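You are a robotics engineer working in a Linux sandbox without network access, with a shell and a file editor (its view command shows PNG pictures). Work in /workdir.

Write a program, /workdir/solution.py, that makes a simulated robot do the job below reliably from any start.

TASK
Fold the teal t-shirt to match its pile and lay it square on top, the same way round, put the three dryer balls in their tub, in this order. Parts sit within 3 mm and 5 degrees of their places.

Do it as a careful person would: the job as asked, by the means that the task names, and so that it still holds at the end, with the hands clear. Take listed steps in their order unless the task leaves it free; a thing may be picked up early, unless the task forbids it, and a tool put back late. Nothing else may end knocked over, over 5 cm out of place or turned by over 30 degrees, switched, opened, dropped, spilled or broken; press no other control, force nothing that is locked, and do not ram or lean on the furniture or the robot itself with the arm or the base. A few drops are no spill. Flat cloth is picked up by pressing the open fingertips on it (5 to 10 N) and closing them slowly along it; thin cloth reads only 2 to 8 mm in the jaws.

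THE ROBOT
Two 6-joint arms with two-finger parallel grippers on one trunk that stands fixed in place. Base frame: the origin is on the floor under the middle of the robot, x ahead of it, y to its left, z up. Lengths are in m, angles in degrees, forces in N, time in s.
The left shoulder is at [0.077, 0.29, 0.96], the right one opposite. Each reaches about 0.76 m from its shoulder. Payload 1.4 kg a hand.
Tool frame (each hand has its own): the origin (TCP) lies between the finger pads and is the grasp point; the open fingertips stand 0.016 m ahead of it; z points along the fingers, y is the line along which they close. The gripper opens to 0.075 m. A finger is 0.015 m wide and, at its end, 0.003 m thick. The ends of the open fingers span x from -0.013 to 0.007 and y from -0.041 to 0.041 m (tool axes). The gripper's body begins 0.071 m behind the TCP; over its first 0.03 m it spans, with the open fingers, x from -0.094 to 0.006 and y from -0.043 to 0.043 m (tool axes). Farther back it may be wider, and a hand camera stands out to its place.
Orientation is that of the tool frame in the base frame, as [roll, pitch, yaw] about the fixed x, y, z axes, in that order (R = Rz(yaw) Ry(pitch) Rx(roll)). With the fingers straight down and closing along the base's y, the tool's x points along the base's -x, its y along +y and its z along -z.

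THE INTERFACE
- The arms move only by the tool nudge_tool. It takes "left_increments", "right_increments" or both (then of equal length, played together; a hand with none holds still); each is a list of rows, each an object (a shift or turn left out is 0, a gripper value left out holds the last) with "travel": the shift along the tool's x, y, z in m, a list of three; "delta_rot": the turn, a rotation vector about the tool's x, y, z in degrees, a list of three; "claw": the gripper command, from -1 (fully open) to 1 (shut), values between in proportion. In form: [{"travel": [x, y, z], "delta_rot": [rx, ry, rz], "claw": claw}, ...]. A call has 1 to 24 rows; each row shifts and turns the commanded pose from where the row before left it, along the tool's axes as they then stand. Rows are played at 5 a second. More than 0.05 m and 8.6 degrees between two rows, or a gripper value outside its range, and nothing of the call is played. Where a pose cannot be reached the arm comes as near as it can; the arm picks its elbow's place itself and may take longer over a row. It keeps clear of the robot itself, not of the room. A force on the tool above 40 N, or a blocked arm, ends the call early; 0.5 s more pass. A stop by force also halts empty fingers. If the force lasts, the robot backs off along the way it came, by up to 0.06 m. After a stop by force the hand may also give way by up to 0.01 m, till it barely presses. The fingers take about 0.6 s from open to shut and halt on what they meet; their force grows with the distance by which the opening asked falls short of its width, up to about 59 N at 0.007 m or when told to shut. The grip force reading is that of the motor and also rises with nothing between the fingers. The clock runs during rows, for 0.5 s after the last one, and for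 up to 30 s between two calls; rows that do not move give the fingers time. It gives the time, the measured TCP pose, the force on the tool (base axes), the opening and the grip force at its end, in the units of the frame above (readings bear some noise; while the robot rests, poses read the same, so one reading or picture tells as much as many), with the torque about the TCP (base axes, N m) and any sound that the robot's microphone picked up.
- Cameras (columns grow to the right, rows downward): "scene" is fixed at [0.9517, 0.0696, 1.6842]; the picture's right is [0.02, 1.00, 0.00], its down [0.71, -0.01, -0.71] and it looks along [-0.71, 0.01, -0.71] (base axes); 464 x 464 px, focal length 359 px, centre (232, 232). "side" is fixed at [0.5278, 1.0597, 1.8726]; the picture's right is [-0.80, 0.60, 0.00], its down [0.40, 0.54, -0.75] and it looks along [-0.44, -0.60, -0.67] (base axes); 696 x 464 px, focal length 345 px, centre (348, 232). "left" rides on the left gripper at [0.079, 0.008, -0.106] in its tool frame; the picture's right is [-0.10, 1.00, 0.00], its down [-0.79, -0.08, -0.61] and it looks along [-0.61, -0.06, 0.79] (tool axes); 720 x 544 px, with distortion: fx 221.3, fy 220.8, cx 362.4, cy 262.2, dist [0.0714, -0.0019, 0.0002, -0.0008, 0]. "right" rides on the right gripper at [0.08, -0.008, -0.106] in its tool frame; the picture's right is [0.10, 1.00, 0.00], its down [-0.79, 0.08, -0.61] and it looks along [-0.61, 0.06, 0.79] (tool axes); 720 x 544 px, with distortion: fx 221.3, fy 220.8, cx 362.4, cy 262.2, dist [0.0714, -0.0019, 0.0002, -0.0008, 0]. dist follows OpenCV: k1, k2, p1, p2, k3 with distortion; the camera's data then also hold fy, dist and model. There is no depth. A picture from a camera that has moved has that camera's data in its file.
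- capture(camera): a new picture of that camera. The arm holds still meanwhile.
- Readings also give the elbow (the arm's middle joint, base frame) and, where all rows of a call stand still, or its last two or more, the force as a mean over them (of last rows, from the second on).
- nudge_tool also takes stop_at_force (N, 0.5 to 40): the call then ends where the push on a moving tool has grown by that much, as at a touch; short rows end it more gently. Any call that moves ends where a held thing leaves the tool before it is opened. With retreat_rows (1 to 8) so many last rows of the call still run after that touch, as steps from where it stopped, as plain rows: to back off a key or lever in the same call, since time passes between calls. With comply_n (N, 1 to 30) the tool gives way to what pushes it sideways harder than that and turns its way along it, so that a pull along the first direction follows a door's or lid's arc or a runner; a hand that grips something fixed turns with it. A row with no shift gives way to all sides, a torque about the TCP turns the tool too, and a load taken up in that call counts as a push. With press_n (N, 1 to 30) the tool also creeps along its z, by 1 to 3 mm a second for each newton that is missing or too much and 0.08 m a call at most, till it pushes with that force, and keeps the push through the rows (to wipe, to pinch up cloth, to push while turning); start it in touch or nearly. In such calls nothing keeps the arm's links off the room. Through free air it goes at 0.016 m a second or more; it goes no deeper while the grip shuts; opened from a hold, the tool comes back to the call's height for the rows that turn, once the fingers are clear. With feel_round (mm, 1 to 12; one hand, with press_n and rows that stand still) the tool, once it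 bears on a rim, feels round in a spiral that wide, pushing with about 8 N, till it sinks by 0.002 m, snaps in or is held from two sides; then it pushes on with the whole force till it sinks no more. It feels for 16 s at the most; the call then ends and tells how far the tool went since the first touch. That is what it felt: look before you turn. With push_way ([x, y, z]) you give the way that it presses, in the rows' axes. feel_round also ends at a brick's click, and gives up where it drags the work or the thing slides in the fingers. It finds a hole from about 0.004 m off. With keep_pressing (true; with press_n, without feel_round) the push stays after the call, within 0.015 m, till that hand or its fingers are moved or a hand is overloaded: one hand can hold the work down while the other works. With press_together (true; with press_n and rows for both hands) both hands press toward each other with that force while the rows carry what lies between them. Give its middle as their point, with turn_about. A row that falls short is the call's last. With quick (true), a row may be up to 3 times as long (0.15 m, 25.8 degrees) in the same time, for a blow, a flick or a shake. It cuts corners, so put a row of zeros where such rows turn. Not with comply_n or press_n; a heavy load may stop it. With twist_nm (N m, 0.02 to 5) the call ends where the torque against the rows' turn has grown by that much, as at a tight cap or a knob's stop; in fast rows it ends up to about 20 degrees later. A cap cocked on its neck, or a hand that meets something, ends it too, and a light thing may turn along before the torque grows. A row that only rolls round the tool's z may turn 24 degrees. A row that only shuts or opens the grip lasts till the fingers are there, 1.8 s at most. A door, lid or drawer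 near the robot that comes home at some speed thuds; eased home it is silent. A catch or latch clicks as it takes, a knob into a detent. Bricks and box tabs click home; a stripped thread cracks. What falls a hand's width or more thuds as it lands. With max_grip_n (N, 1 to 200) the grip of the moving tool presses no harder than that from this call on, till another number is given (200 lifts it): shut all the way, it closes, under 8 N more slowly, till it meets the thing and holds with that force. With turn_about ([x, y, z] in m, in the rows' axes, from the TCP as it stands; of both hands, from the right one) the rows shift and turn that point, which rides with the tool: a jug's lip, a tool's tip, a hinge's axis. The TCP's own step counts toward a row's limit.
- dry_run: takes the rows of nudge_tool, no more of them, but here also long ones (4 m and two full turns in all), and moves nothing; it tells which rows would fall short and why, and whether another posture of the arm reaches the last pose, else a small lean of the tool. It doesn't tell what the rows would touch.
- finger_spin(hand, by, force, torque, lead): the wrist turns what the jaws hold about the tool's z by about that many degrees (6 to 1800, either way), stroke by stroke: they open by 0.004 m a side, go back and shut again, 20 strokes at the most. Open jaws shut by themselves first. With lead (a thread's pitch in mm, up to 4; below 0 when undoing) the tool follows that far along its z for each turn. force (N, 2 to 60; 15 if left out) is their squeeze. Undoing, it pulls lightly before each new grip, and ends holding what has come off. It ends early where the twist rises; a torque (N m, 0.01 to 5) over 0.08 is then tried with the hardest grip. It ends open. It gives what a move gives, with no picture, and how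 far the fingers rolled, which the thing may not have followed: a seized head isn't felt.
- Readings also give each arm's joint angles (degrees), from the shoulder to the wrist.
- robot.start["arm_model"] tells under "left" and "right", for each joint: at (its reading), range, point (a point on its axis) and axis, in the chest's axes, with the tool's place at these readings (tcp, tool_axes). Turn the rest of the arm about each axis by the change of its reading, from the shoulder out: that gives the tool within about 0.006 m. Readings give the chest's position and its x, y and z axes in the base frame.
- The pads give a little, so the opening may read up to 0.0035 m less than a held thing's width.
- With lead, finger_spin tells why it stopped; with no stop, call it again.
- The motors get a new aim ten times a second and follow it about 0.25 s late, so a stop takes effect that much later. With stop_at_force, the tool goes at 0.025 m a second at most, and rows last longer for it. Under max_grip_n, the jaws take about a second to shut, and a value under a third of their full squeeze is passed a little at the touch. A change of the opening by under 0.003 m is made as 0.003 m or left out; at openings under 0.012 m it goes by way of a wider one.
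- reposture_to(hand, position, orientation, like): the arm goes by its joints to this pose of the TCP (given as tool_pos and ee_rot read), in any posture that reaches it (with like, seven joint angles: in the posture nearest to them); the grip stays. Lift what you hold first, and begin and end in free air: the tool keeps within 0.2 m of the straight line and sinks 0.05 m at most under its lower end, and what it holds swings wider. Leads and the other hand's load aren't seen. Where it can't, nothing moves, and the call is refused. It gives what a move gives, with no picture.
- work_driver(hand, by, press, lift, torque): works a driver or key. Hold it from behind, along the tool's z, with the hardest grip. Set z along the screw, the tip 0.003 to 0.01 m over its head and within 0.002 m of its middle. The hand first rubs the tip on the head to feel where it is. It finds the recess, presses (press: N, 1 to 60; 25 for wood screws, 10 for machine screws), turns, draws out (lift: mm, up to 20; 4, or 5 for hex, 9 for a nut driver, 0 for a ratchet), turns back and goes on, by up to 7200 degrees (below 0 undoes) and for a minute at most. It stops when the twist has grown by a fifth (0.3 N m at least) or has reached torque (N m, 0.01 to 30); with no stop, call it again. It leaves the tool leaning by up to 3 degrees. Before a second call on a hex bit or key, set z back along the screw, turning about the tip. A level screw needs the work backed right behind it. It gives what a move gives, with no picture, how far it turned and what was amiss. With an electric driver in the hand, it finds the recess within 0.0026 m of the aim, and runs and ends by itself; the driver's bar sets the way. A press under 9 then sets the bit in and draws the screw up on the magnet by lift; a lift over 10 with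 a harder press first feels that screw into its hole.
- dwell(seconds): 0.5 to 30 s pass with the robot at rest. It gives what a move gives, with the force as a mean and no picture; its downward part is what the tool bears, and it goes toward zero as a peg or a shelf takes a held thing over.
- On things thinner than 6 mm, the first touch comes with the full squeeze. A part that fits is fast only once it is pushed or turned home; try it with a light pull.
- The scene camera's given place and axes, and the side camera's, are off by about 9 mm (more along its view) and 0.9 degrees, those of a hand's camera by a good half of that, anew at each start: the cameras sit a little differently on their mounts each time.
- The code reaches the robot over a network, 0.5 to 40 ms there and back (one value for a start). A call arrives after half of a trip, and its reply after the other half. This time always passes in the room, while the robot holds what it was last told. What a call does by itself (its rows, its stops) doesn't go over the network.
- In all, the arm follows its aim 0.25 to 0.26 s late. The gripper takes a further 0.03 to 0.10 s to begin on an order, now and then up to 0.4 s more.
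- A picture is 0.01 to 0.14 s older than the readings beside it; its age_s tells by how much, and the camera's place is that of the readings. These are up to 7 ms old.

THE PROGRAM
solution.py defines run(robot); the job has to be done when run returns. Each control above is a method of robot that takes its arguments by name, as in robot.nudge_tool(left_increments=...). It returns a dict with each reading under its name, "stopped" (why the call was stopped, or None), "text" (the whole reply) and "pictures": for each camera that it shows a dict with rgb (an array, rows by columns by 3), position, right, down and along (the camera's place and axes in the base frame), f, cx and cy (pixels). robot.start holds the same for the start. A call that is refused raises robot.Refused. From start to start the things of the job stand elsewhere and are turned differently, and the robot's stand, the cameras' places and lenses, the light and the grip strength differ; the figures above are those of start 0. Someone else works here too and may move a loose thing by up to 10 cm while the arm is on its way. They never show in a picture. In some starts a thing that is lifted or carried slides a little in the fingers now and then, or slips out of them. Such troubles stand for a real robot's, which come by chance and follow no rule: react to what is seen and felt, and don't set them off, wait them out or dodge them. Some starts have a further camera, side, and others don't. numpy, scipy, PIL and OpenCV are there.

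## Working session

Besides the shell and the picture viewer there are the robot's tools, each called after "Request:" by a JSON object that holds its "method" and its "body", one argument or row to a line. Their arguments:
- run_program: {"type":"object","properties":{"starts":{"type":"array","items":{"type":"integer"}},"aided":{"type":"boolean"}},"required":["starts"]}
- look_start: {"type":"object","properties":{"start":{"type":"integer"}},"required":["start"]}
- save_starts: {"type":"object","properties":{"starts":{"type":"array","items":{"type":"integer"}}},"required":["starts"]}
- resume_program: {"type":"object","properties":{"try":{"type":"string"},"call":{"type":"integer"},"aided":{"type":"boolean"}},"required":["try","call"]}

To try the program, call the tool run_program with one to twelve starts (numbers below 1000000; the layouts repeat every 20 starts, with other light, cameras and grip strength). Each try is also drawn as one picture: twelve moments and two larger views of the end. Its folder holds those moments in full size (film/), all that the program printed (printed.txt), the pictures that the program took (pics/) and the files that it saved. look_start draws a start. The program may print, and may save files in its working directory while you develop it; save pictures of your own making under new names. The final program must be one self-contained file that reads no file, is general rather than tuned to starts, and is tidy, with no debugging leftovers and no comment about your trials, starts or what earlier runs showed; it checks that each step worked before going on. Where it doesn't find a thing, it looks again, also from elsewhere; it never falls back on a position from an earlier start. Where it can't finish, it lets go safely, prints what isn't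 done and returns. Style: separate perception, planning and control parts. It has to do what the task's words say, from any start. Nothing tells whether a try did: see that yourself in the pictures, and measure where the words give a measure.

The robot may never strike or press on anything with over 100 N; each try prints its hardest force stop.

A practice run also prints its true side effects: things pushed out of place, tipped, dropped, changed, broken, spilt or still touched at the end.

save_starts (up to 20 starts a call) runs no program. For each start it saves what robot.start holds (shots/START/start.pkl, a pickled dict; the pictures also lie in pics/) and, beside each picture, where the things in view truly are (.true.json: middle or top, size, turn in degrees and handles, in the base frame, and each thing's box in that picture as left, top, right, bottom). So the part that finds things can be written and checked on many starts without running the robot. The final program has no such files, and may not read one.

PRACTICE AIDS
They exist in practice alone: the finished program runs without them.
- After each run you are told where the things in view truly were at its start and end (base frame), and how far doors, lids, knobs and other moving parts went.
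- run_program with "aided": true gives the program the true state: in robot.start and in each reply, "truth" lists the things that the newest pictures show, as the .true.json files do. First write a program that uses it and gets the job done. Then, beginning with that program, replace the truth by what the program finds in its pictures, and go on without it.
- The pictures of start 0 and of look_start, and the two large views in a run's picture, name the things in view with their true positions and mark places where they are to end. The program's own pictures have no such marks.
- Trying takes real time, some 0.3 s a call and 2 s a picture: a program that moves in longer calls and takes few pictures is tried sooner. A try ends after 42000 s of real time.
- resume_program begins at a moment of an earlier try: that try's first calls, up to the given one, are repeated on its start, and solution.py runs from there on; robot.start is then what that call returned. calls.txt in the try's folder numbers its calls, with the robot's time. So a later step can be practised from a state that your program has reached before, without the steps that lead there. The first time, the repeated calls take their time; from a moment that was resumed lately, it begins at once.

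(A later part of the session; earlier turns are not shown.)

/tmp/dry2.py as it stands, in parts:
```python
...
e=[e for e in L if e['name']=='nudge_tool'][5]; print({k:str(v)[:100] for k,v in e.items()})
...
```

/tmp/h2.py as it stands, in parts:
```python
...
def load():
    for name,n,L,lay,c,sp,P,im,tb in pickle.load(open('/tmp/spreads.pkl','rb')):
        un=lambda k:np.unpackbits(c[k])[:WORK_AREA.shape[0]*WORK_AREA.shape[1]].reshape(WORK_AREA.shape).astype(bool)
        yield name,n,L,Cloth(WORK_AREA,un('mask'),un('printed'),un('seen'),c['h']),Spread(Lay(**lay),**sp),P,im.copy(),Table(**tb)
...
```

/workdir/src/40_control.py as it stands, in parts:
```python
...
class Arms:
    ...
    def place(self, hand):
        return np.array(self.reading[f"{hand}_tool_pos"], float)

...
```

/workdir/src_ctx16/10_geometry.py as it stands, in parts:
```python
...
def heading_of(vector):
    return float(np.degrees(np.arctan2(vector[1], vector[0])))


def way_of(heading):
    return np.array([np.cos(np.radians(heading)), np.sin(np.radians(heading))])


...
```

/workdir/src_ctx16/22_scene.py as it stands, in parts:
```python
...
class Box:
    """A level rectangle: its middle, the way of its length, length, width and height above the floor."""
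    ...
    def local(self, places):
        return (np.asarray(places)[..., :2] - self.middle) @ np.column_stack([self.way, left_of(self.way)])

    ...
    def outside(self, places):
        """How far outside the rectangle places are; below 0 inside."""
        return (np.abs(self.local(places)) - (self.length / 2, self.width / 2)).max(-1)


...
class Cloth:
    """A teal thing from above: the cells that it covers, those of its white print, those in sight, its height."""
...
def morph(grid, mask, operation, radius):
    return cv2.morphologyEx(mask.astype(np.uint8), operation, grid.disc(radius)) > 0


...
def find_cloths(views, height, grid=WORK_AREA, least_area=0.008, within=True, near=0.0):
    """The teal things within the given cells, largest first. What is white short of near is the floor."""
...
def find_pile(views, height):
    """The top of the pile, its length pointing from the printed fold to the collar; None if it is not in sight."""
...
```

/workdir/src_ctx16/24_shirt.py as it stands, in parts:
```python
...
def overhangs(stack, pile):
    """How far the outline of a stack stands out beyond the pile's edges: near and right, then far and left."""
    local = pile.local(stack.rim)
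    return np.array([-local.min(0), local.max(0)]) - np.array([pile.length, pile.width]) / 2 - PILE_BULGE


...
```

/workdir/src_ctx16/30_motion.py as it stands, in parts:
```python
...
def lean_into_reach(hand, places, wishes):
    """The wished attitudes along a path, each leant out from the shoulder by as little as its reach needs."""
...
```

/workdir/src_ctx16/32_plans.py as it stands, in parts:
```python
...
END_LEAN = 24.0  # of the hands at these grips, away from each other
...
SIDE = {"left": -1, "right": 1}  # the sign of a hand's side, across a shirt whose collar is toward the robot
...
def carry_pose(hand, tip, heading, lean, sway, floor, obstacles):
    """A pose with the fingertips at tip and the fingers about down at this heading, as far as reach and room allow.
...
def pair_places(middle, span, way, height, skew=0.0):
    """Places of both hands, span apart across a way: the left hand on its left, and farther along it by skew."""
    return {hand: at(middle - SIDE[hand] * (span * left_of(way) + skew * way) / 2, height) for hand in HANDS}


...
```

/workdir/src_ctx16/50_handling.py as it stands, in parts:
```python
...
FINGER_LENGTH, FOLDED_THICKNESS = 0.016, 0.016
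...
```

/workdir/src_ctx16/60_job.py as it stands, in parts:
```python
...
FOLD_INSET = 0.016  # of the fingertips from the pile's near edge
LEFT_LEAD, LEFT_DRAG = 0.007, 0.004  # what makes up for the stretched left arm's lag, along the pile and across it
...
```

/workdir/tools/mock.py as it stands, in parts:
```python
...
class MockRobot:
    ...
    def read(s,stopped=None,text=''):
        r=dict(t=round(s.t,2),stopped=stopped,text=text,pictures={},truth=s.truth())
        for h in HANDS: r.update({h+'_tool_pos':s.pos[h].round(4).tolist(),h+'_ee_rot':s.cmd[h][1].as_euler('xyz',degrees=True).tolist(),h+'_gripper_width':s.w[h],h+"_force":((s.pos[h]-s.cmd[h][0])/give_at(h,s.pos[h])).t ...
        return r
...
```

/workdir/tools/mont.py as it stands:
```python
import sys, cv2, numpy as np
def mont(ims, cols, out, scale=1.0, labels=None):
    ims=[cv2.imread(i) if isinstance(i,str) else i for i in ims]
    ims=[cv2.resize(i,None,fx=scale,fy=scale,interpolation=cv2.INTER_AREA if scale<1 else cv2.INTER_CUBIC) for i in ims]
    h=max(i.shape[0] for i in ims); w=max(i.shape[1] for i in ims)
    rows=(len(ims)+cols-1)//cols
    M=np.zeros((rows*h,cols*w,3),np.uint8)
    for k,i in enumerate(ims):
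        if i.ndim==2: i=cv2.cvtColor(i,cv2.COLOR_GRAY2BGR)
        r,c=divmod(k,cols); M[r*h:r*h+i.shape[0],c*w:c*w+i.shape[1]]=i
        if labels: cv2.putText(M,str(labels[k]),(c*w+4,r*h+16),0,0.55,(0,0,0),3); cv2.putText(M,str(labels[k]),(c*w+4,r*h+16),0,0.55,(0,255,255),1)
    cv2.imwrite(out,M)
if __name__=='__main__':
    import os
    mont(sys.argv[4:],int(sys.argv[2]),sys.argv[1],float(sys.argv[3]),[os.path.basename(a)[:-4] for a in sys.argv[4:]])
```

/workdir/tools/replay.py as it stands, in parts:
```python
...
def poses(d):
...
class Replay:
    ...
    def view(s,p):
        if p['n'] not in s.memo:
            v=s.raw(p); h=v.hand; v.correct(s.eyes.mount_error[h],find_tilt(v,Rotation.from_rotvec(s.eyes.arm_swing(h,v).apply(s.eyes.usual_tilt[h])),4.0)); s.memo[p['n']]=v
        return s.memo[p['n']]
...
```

View /tmp/m.png

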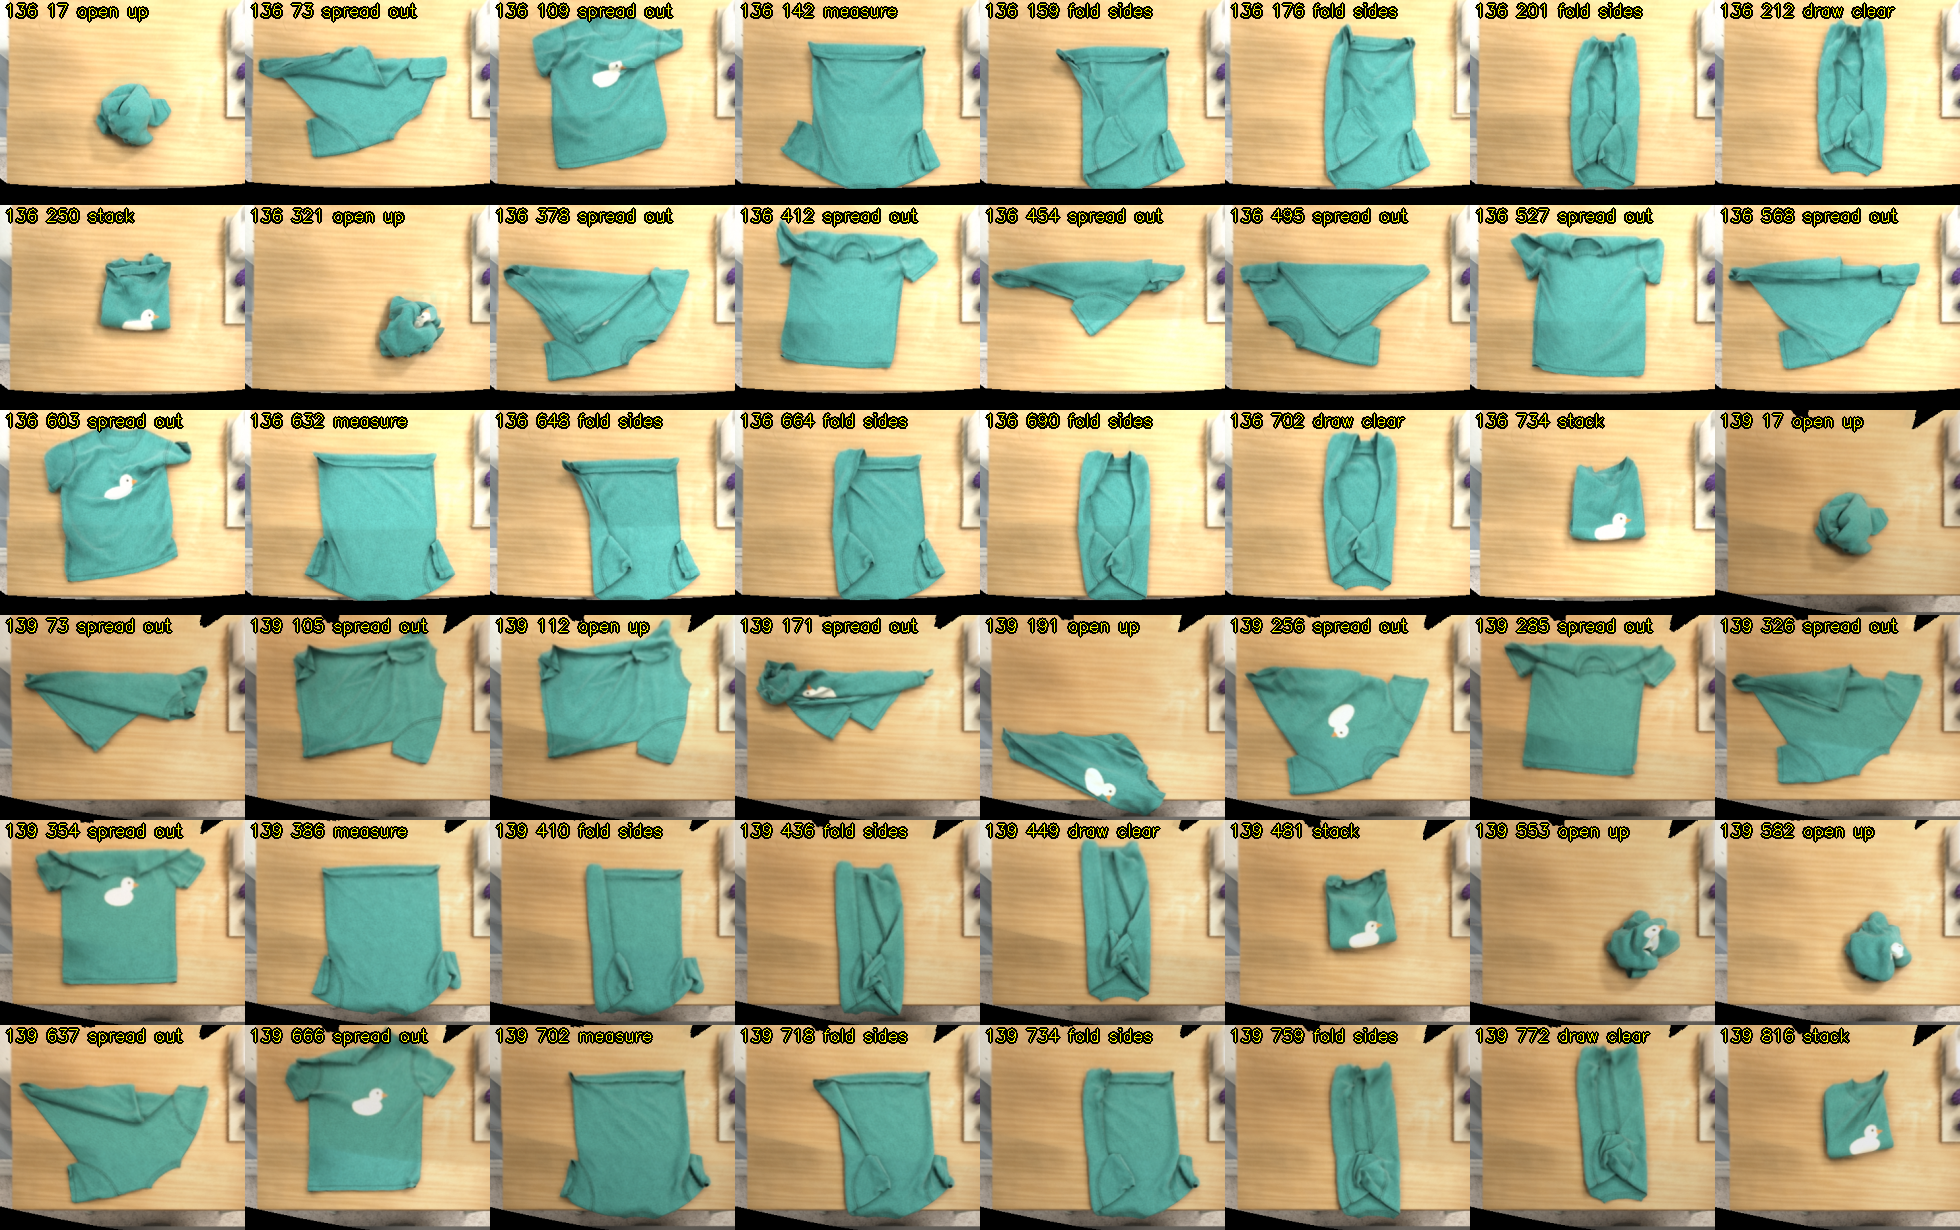

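View /tmp/m2.png

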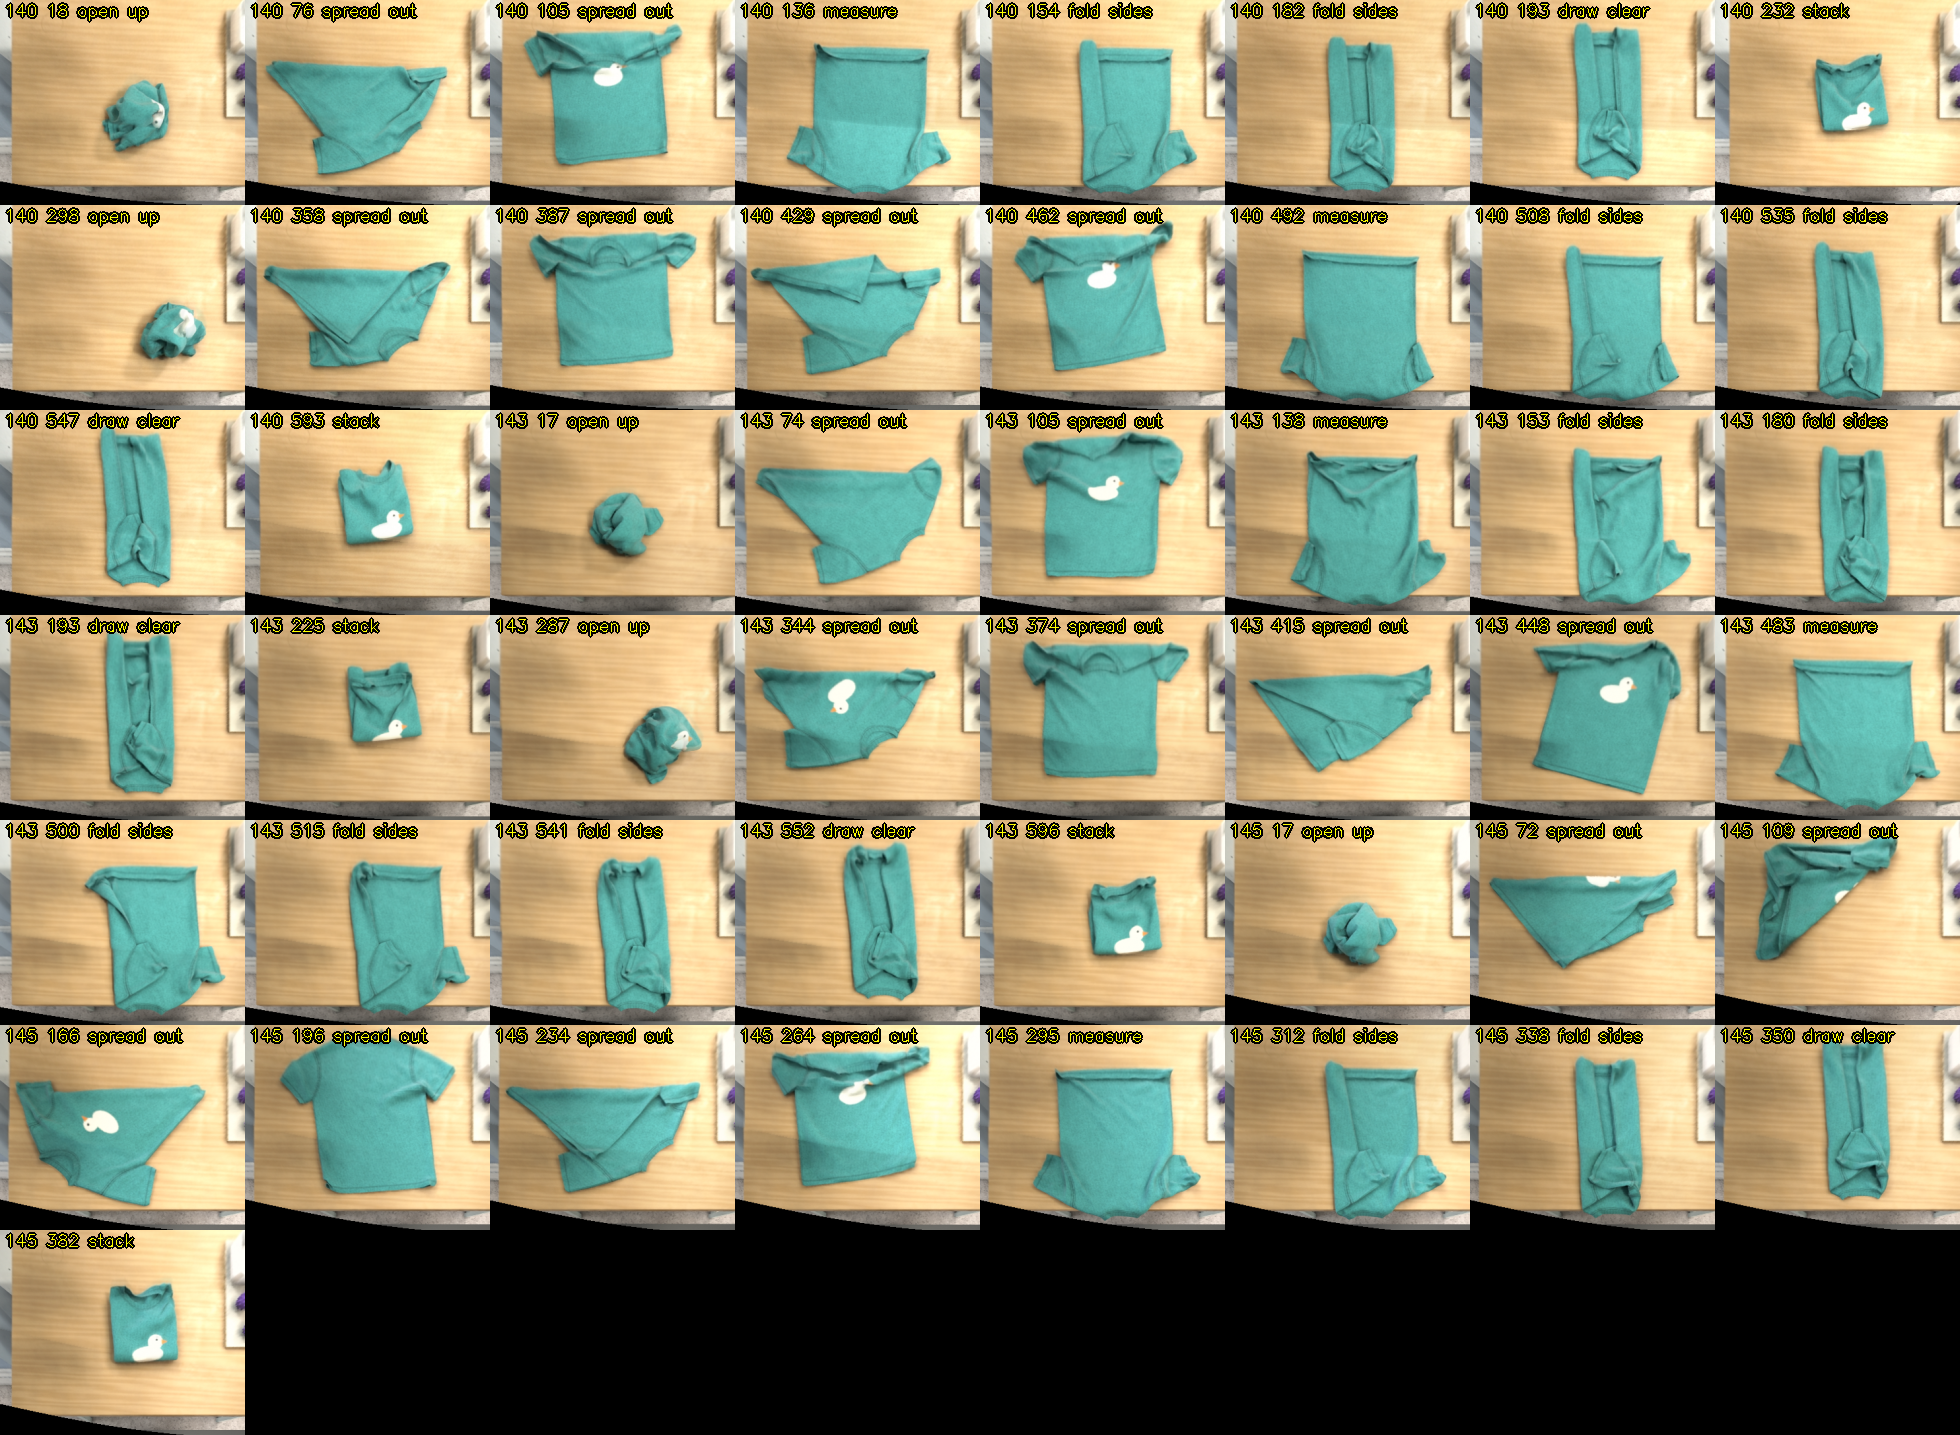

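```bash
cd /workdir; cat > /tmp/a.py <<'E'
exec(open('tools/offline.py').read())
def reach(pile,hand,ahead,height,span=0.175,lead=-LEFT_LEAD):
    tip=pair_places(pile.place(FOLD_INSET-pile.length/2+ahead,-LEFT_DRAG),span,pile.way,pile.height+height,lead)[hand]
    try:
        p,w=carry_pose(hand,tip,heading_of(pile.way)+85*SIDE[hand],END_LEAN,0,0.781,[]); return lean_into_reach(hand,p[None],Rotation.concatenate([w]))[0]
    except Trouble: return None
for n,x,y,a in ((136,.419,-.383,-3),(137,.398,-.386,8),(139,.388,-.364,2),(140,.409,-.377,7),(141,.38,-.366,0),(142,.405,-.378,-6),(143,.382,-.372,3),(145,.402,-.386,8),(146,.402,-.37,-1),(0,.427,-.388,-5)):
    pile=Box(np.array([x,y]),way_of(a),0.225,0.197,0.781); depth=0.218
    out=[]
    for hs in ((depth+0.03,depth-0.02),(depth-0.02,)):
        far=next(f for f in np.arange(depth+0.06,0,-0.005) if all(reach(pile,'left',f,h) is not None for h in hs)); T=reach(pile,'left',far,depth-0.02)
        out.append((round(far-depth,3),T.apply([0,0,1]).round(2).tolist()))
    print(n,x,y,a,out)
E
python /tmp/a.py; sed -n 1,60p tools/stacks.py | cut -c1-220
```

```text
136 0.419 -0.383 -3 [(np.float64(-0.01), [0.4, -0.9, -0.14]), (np.float64(-0.005), [0.41, -0.91, -0.11])]
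137 0.398 -0.386 8 [(np.float64(0.06), [0.5, -0.86, -0.11]), (np.float64(0.06), [0.5, -0.86, -0.11])]
139 0.388 -0.364 2 [(np.float64(0.06), [0.46, -0.87, -0.17]), (np.float64(0.06), [0.46, -0.87, -0.17])]
140 0.409 -0.377 7 [(np.float64(0.055), [0.5, -0.86, -0.12]), (np.float64(0.06), [0.5, -0.86, -0.08])]
141 0.38 -0.366 0 [(np.float64(0.06), [0.45, -0.88, -0.14]), (np.float64(0.06), [0.45, -0.88, -0.14])]
142 0.405 -0.378 -6 [(np.float64(-0.005), [0.38, -0.91, -0.15]), (np.float64(-0.0), [0.39, -0.91, -0.12])]
143 0.382 -0.372 3 [(np.float64(0.06), [0.46, -0.87, -0.16]), (np.float64(0.06), [0.46, -0.87, -0.16])]
145 0.402 -0.386 8 [(np.float64(0.055), [0.5, -0.86, -0.11]), (np.float64(0.06), [0.5, -0.86, -0.11])]
146 0.402 -0.37 -1 [(np.float64(0.03), [0.43, -0.89, -0.14]), (np.float64(0.035), [0.44, -0.89, -0.11])]
0 0.427 -0.388 -5 [(np.float64(-0.03), [0.38, -0.91, -0.14]), (np.float64(-0.025), [0.39, -0.92, -0.11])]
"stacks.py NNN: strip, packet and stack from above"
__name__='x'
exec(open('/workdir/tools/tops.py').read())
import glob
ims=[];L=[]
def pair(V,step,hand,last=True):
    W=[v for v in V if step in v.stack and v.hand==hand and 'find' in v.stack]
    return (W[-2:] if last else W[:2]) if len(W)>1 else None
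def pic(vs,c,h,size=(0.19,0.19),step=0.00125):
    g=Grid(np.array(c)-size,np.array(c)+size,step); im=top(vs,shirt_truth(vs[-1]),g,h); return im,g
for d in sorted(glob.glob(f'runs/{sys.argv[1]}_*')):
    if len(sys.argv)>2 and d.split('start')[1] not in sys.argv[2:]: continue
    V=cached(d); S=pair(V,'check_stack','right'); n=d.split('start')[1]
    if not S: continue
    A=[v for v in V if v.hand=='left' and 'find' in v.stack and v.n<S[0].n]
    P=A[-2:]; T=[v for v in A if 'stack' not in v.stack][-2:]
    ims+=[pic(T,(0.47,0.21),0.746,(0.28,0.19),0.00184)[0],pic(P,(0.47,0.21),0.756)[0]]
    t=[x for x in S[-1].truth if x['name']=='folded teal t-shirt'] or [x for x in load(d)[0]['truth'] if x['name']=='folded teal t-shirt']
    t=max(t,key=lambda x:x['centre'][2]); im,g=pic(S,t['centre'][:2],0.8)
    b=Box(np.array(t['centre'][:2]),way_of(t['yaw']+90),0.244,0.215,0)
    cv2.polylines(im,[np.array([(np.array(g.shape)-1-g.cell(p))[::-1] for p in b.corners()])],True,(0,255,255),1)
    ims.append(im); L+=[n,'','']
mont(ims,6,'view/a.png',1.0,L)
```

```bash
cd /workdir; cat > /tmp/a.py <<'E'
exec(open('tools/replay.py').read())
for d in sorted(glob.glob('runs/023_start*')+glob.glob('runs/022_start*')):
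    L=load(d); caps=[e for e in L if e.get('name')=='capture']; P=[p for p in poses(d) if p['n']>0]
    idx=[i for i,e in enumerate(caps) if 'look_at_stack' in e['stack']][:2]; pid=[i for i,e in enumerate(caps) if 'look_at_pile' in e['stack'] and idx and i<idx[0]][-2:]
    if len(idx)<2 or len(pid)<2: continue
    R=Replay(d); VA=[R.view(P[i]) for i in pid]; VB=[R.view(P[i]) for i in idx]
    h=R.seen_height+0.037; pile=find_pile(VA,h); st=[c for c in find_cloths(VB,h+FOLDED_THICKNESS) if pile.outside(c.places).min()<-0.05][0]
    o=overhangs(st,pile); o2=overhangs(Cloth(st.grid,morph(st.grid,st.mask,cv2.MORPH_OPEN,0.012)),pile)
    tr=caps[idx[1]]['truth']; t=[x for x in tr if x['name']=='teal t-shirt'][0]; p=max([x for x in L[0]['truth']+tr if x['name']=='folded teal t-shirt'],key=lambda x:x['centre'][2])
    B=Box(np.array(p['centre'][:2]),way_of(p['yaw']+90),0.244,0.215,0); 
    if B.way[0]<0: B.way=-B.way
    c=B.local(np.array(t['corners'])); oc=B.local(np.array(t['own_corners']))
    true=np.array([-c.min(0),c.max(0)])-(0.122,0.1075)
    print(d[5:],'seen',(o.ravel()*1000).round(),'opened',(o2.ravel()*1000).round(),'true corners',(true.ravel()*1000).round(),'hem',((oc[:2,0]-0.122)*1000).round(),'neck',round((B.local(np.array(t['neck']))[0]-0.122)*1000),'top',t['top_z'],[k for k in t if k not in('name','centre','corners','own_corners','neck','top_z')],t.get('size'))
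E
OMP_NUM_THREADS=1 python /tmp/a.py
```

```text
Traceback (most recent call last):
  File "/tmp/a.py", line 6, in <module>
    R=Replay(d); VA=[R.view(P[i]) for i in pid]; VB=[R.view(P[i]) for i in idx]
                            ~^^^
IndexError: list index out of range
```

```bash
cd /workdir && ls -la && wc -l src/* && md5sum solution.py final_B.py && diff -r src src_ctx16 | head -150
```

```text
total 296
drwxr-xr-x  22 agent agent   4096 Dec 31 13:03 .
drwxr-xr-x  22 root  root    4096 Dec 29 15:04 ..
drwx------   3 agent agent   4096 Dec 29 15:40 .config
drwxr-xr-x   2 agent agent   4096 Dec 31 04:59 exp
-rw-r--r--   1 agent agent 102087 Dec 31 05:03 final_B.py
drwxr-xr-x   2 agent agent   4096 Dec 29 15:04 pics
drwxr-xr-x 162 agent agent   4096 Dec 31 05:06 runs
drwxr-xr-x  42 agent agent   4096 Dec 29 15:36 shots
-rw-r--r--   1 agent agent 102087 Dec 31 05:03 solution.py
drwxr-xr-x   2 agent agent   4096 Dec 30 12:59 src
drwxr-xr-x   2 agent agent   4096 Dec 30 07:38 src_ctx10
drwxr-xr-x   2 agent agent   4096 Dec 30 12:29 src_ctx11
drwxr-xr-x   2 agent agent   4096 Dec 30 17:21 src_ctx12
drwxr-xr-x   2 agent agent   4096 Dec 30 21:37 src_ctx13
drwxr-xr-x   2 agent agent   4096 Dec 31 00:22 src_ctx14
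drwxr-xr-x   2 agent agent   4096 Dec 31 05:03 src_ctx15
drwxr-xr-x   2 agent agent   4096 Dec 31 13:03 src_ctx16
drwxr-xr-x   2 agent agent   4096 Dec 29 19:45 src_ctx4
drwxr-xr-x   2 agent agent   4096 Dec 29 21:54 src_ctx5
drwxr-xr-x   2 agent agent   4096 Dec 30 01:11 src_ctx7
drwxr-xr-x   2 agent agent   4096 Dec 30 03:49 src_ctx9
drwxr-xr-x   3 agent agent   4096 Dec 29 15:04 start0
drwxr-xr-x   3 agent agent   4096 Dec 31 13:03 tools
drwxr-xr-x   2 agent agent   4096 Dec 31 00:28 view
    63 src/10_geometry.py
   207 src/20_camera.py
   224 src/22_scene.py
   234 src/24_shirt.py
   152 src/30_motion.py
   246 src/32_plans.py
   153 src/40_control.py
   374 src/50_handling.py
   407 src/60_job.py
  2060 total
32abcef73eb4978803f5f8bac502b207  solution.py
32abcef73eb4978803f5f8bac502b207  final_B.py
diff -r src/40_control.py src_ctx16/40_control.py
22c22
<         self.settled, self.adrift = True, set()  # adrift: hands whose told pose is in doubt since a call broke off
---
>         self.settled = True
56,59d55
<     def lose_track(self, hands):
<         self.aim_where_they_are(hands)
<         self.adrift |= set(hands)
< 
95,97c91
<             if self.send(batch, **({"quick": True} if quick else {})):
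<                 self.lose_track(rows)
<                 raise Trouble("a hand fell short of its aim")
---
>             self.send(batch, **({"quick": True} if quick else {}))
114c108
<                 self.lose_track([hand])
---
>                 self.aim_where_they_are([hand])
117c111
<         """Take an empty hand to a pose in free air, where a hand that is adrift shows the pose it is truly told."""
---
>         """Take an empty hand to a pose in free air; by its joints if it cannot go straight."""
124c118
<             self.lose_track([hand])
---
>             self.aim[hand], self.wish[hand] = (np.array(place, float), turn), turn
126,130d119
<         if hand in self.adrift:
<             self.settle()
<             self.aim_where_they_are([hand])
<             self.adrift.remove(hand)
<             self.move({hand: [(place, turn)]}, 0.2)
133,135c122
<         """Open or shut the fingers. If a wrist yields meanwhile, the robot holds it as it is then turned."""
<         for hand in self.send({hand: [{"claw": claw_for(opening)}] for hand in hands}, **options):
<             self.aim[hand] = self.aim[hand][0], self.turn(hand)
---
>         self.send({hand: [{"claw": claw_for(opening)}] for hand in hands}, **options)
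142c129
<         return self.call(self.robot.nudge_tool, rows, **{f"{hand}_increments": rows[hand] for hand in rows}, **options)
---
>         self.call(self.robot.nudge_tool, rows, **{f"{hand}_increments": rows[hand] for hand in rows}, **options)
145d131
<         """Use one of the robot's controls on these hands; gives those that fell short."""
150,153c136,138
<         if self.reading["stopped"]:
<             self.lose_track(hands)
<             raise Trouble(self.reading["stopped"])
<         return [hand for hand in hands if f"{hand} hand out of reach" in self.reading["text"]]
---
>         if self.reading["stopped"] or "out of reach" in self.reading["text"]:
>             self.aim_where_they_are(hands)
>             raise Trouble(self.reading["stopped"] or "a hand fell short of its aim")
```

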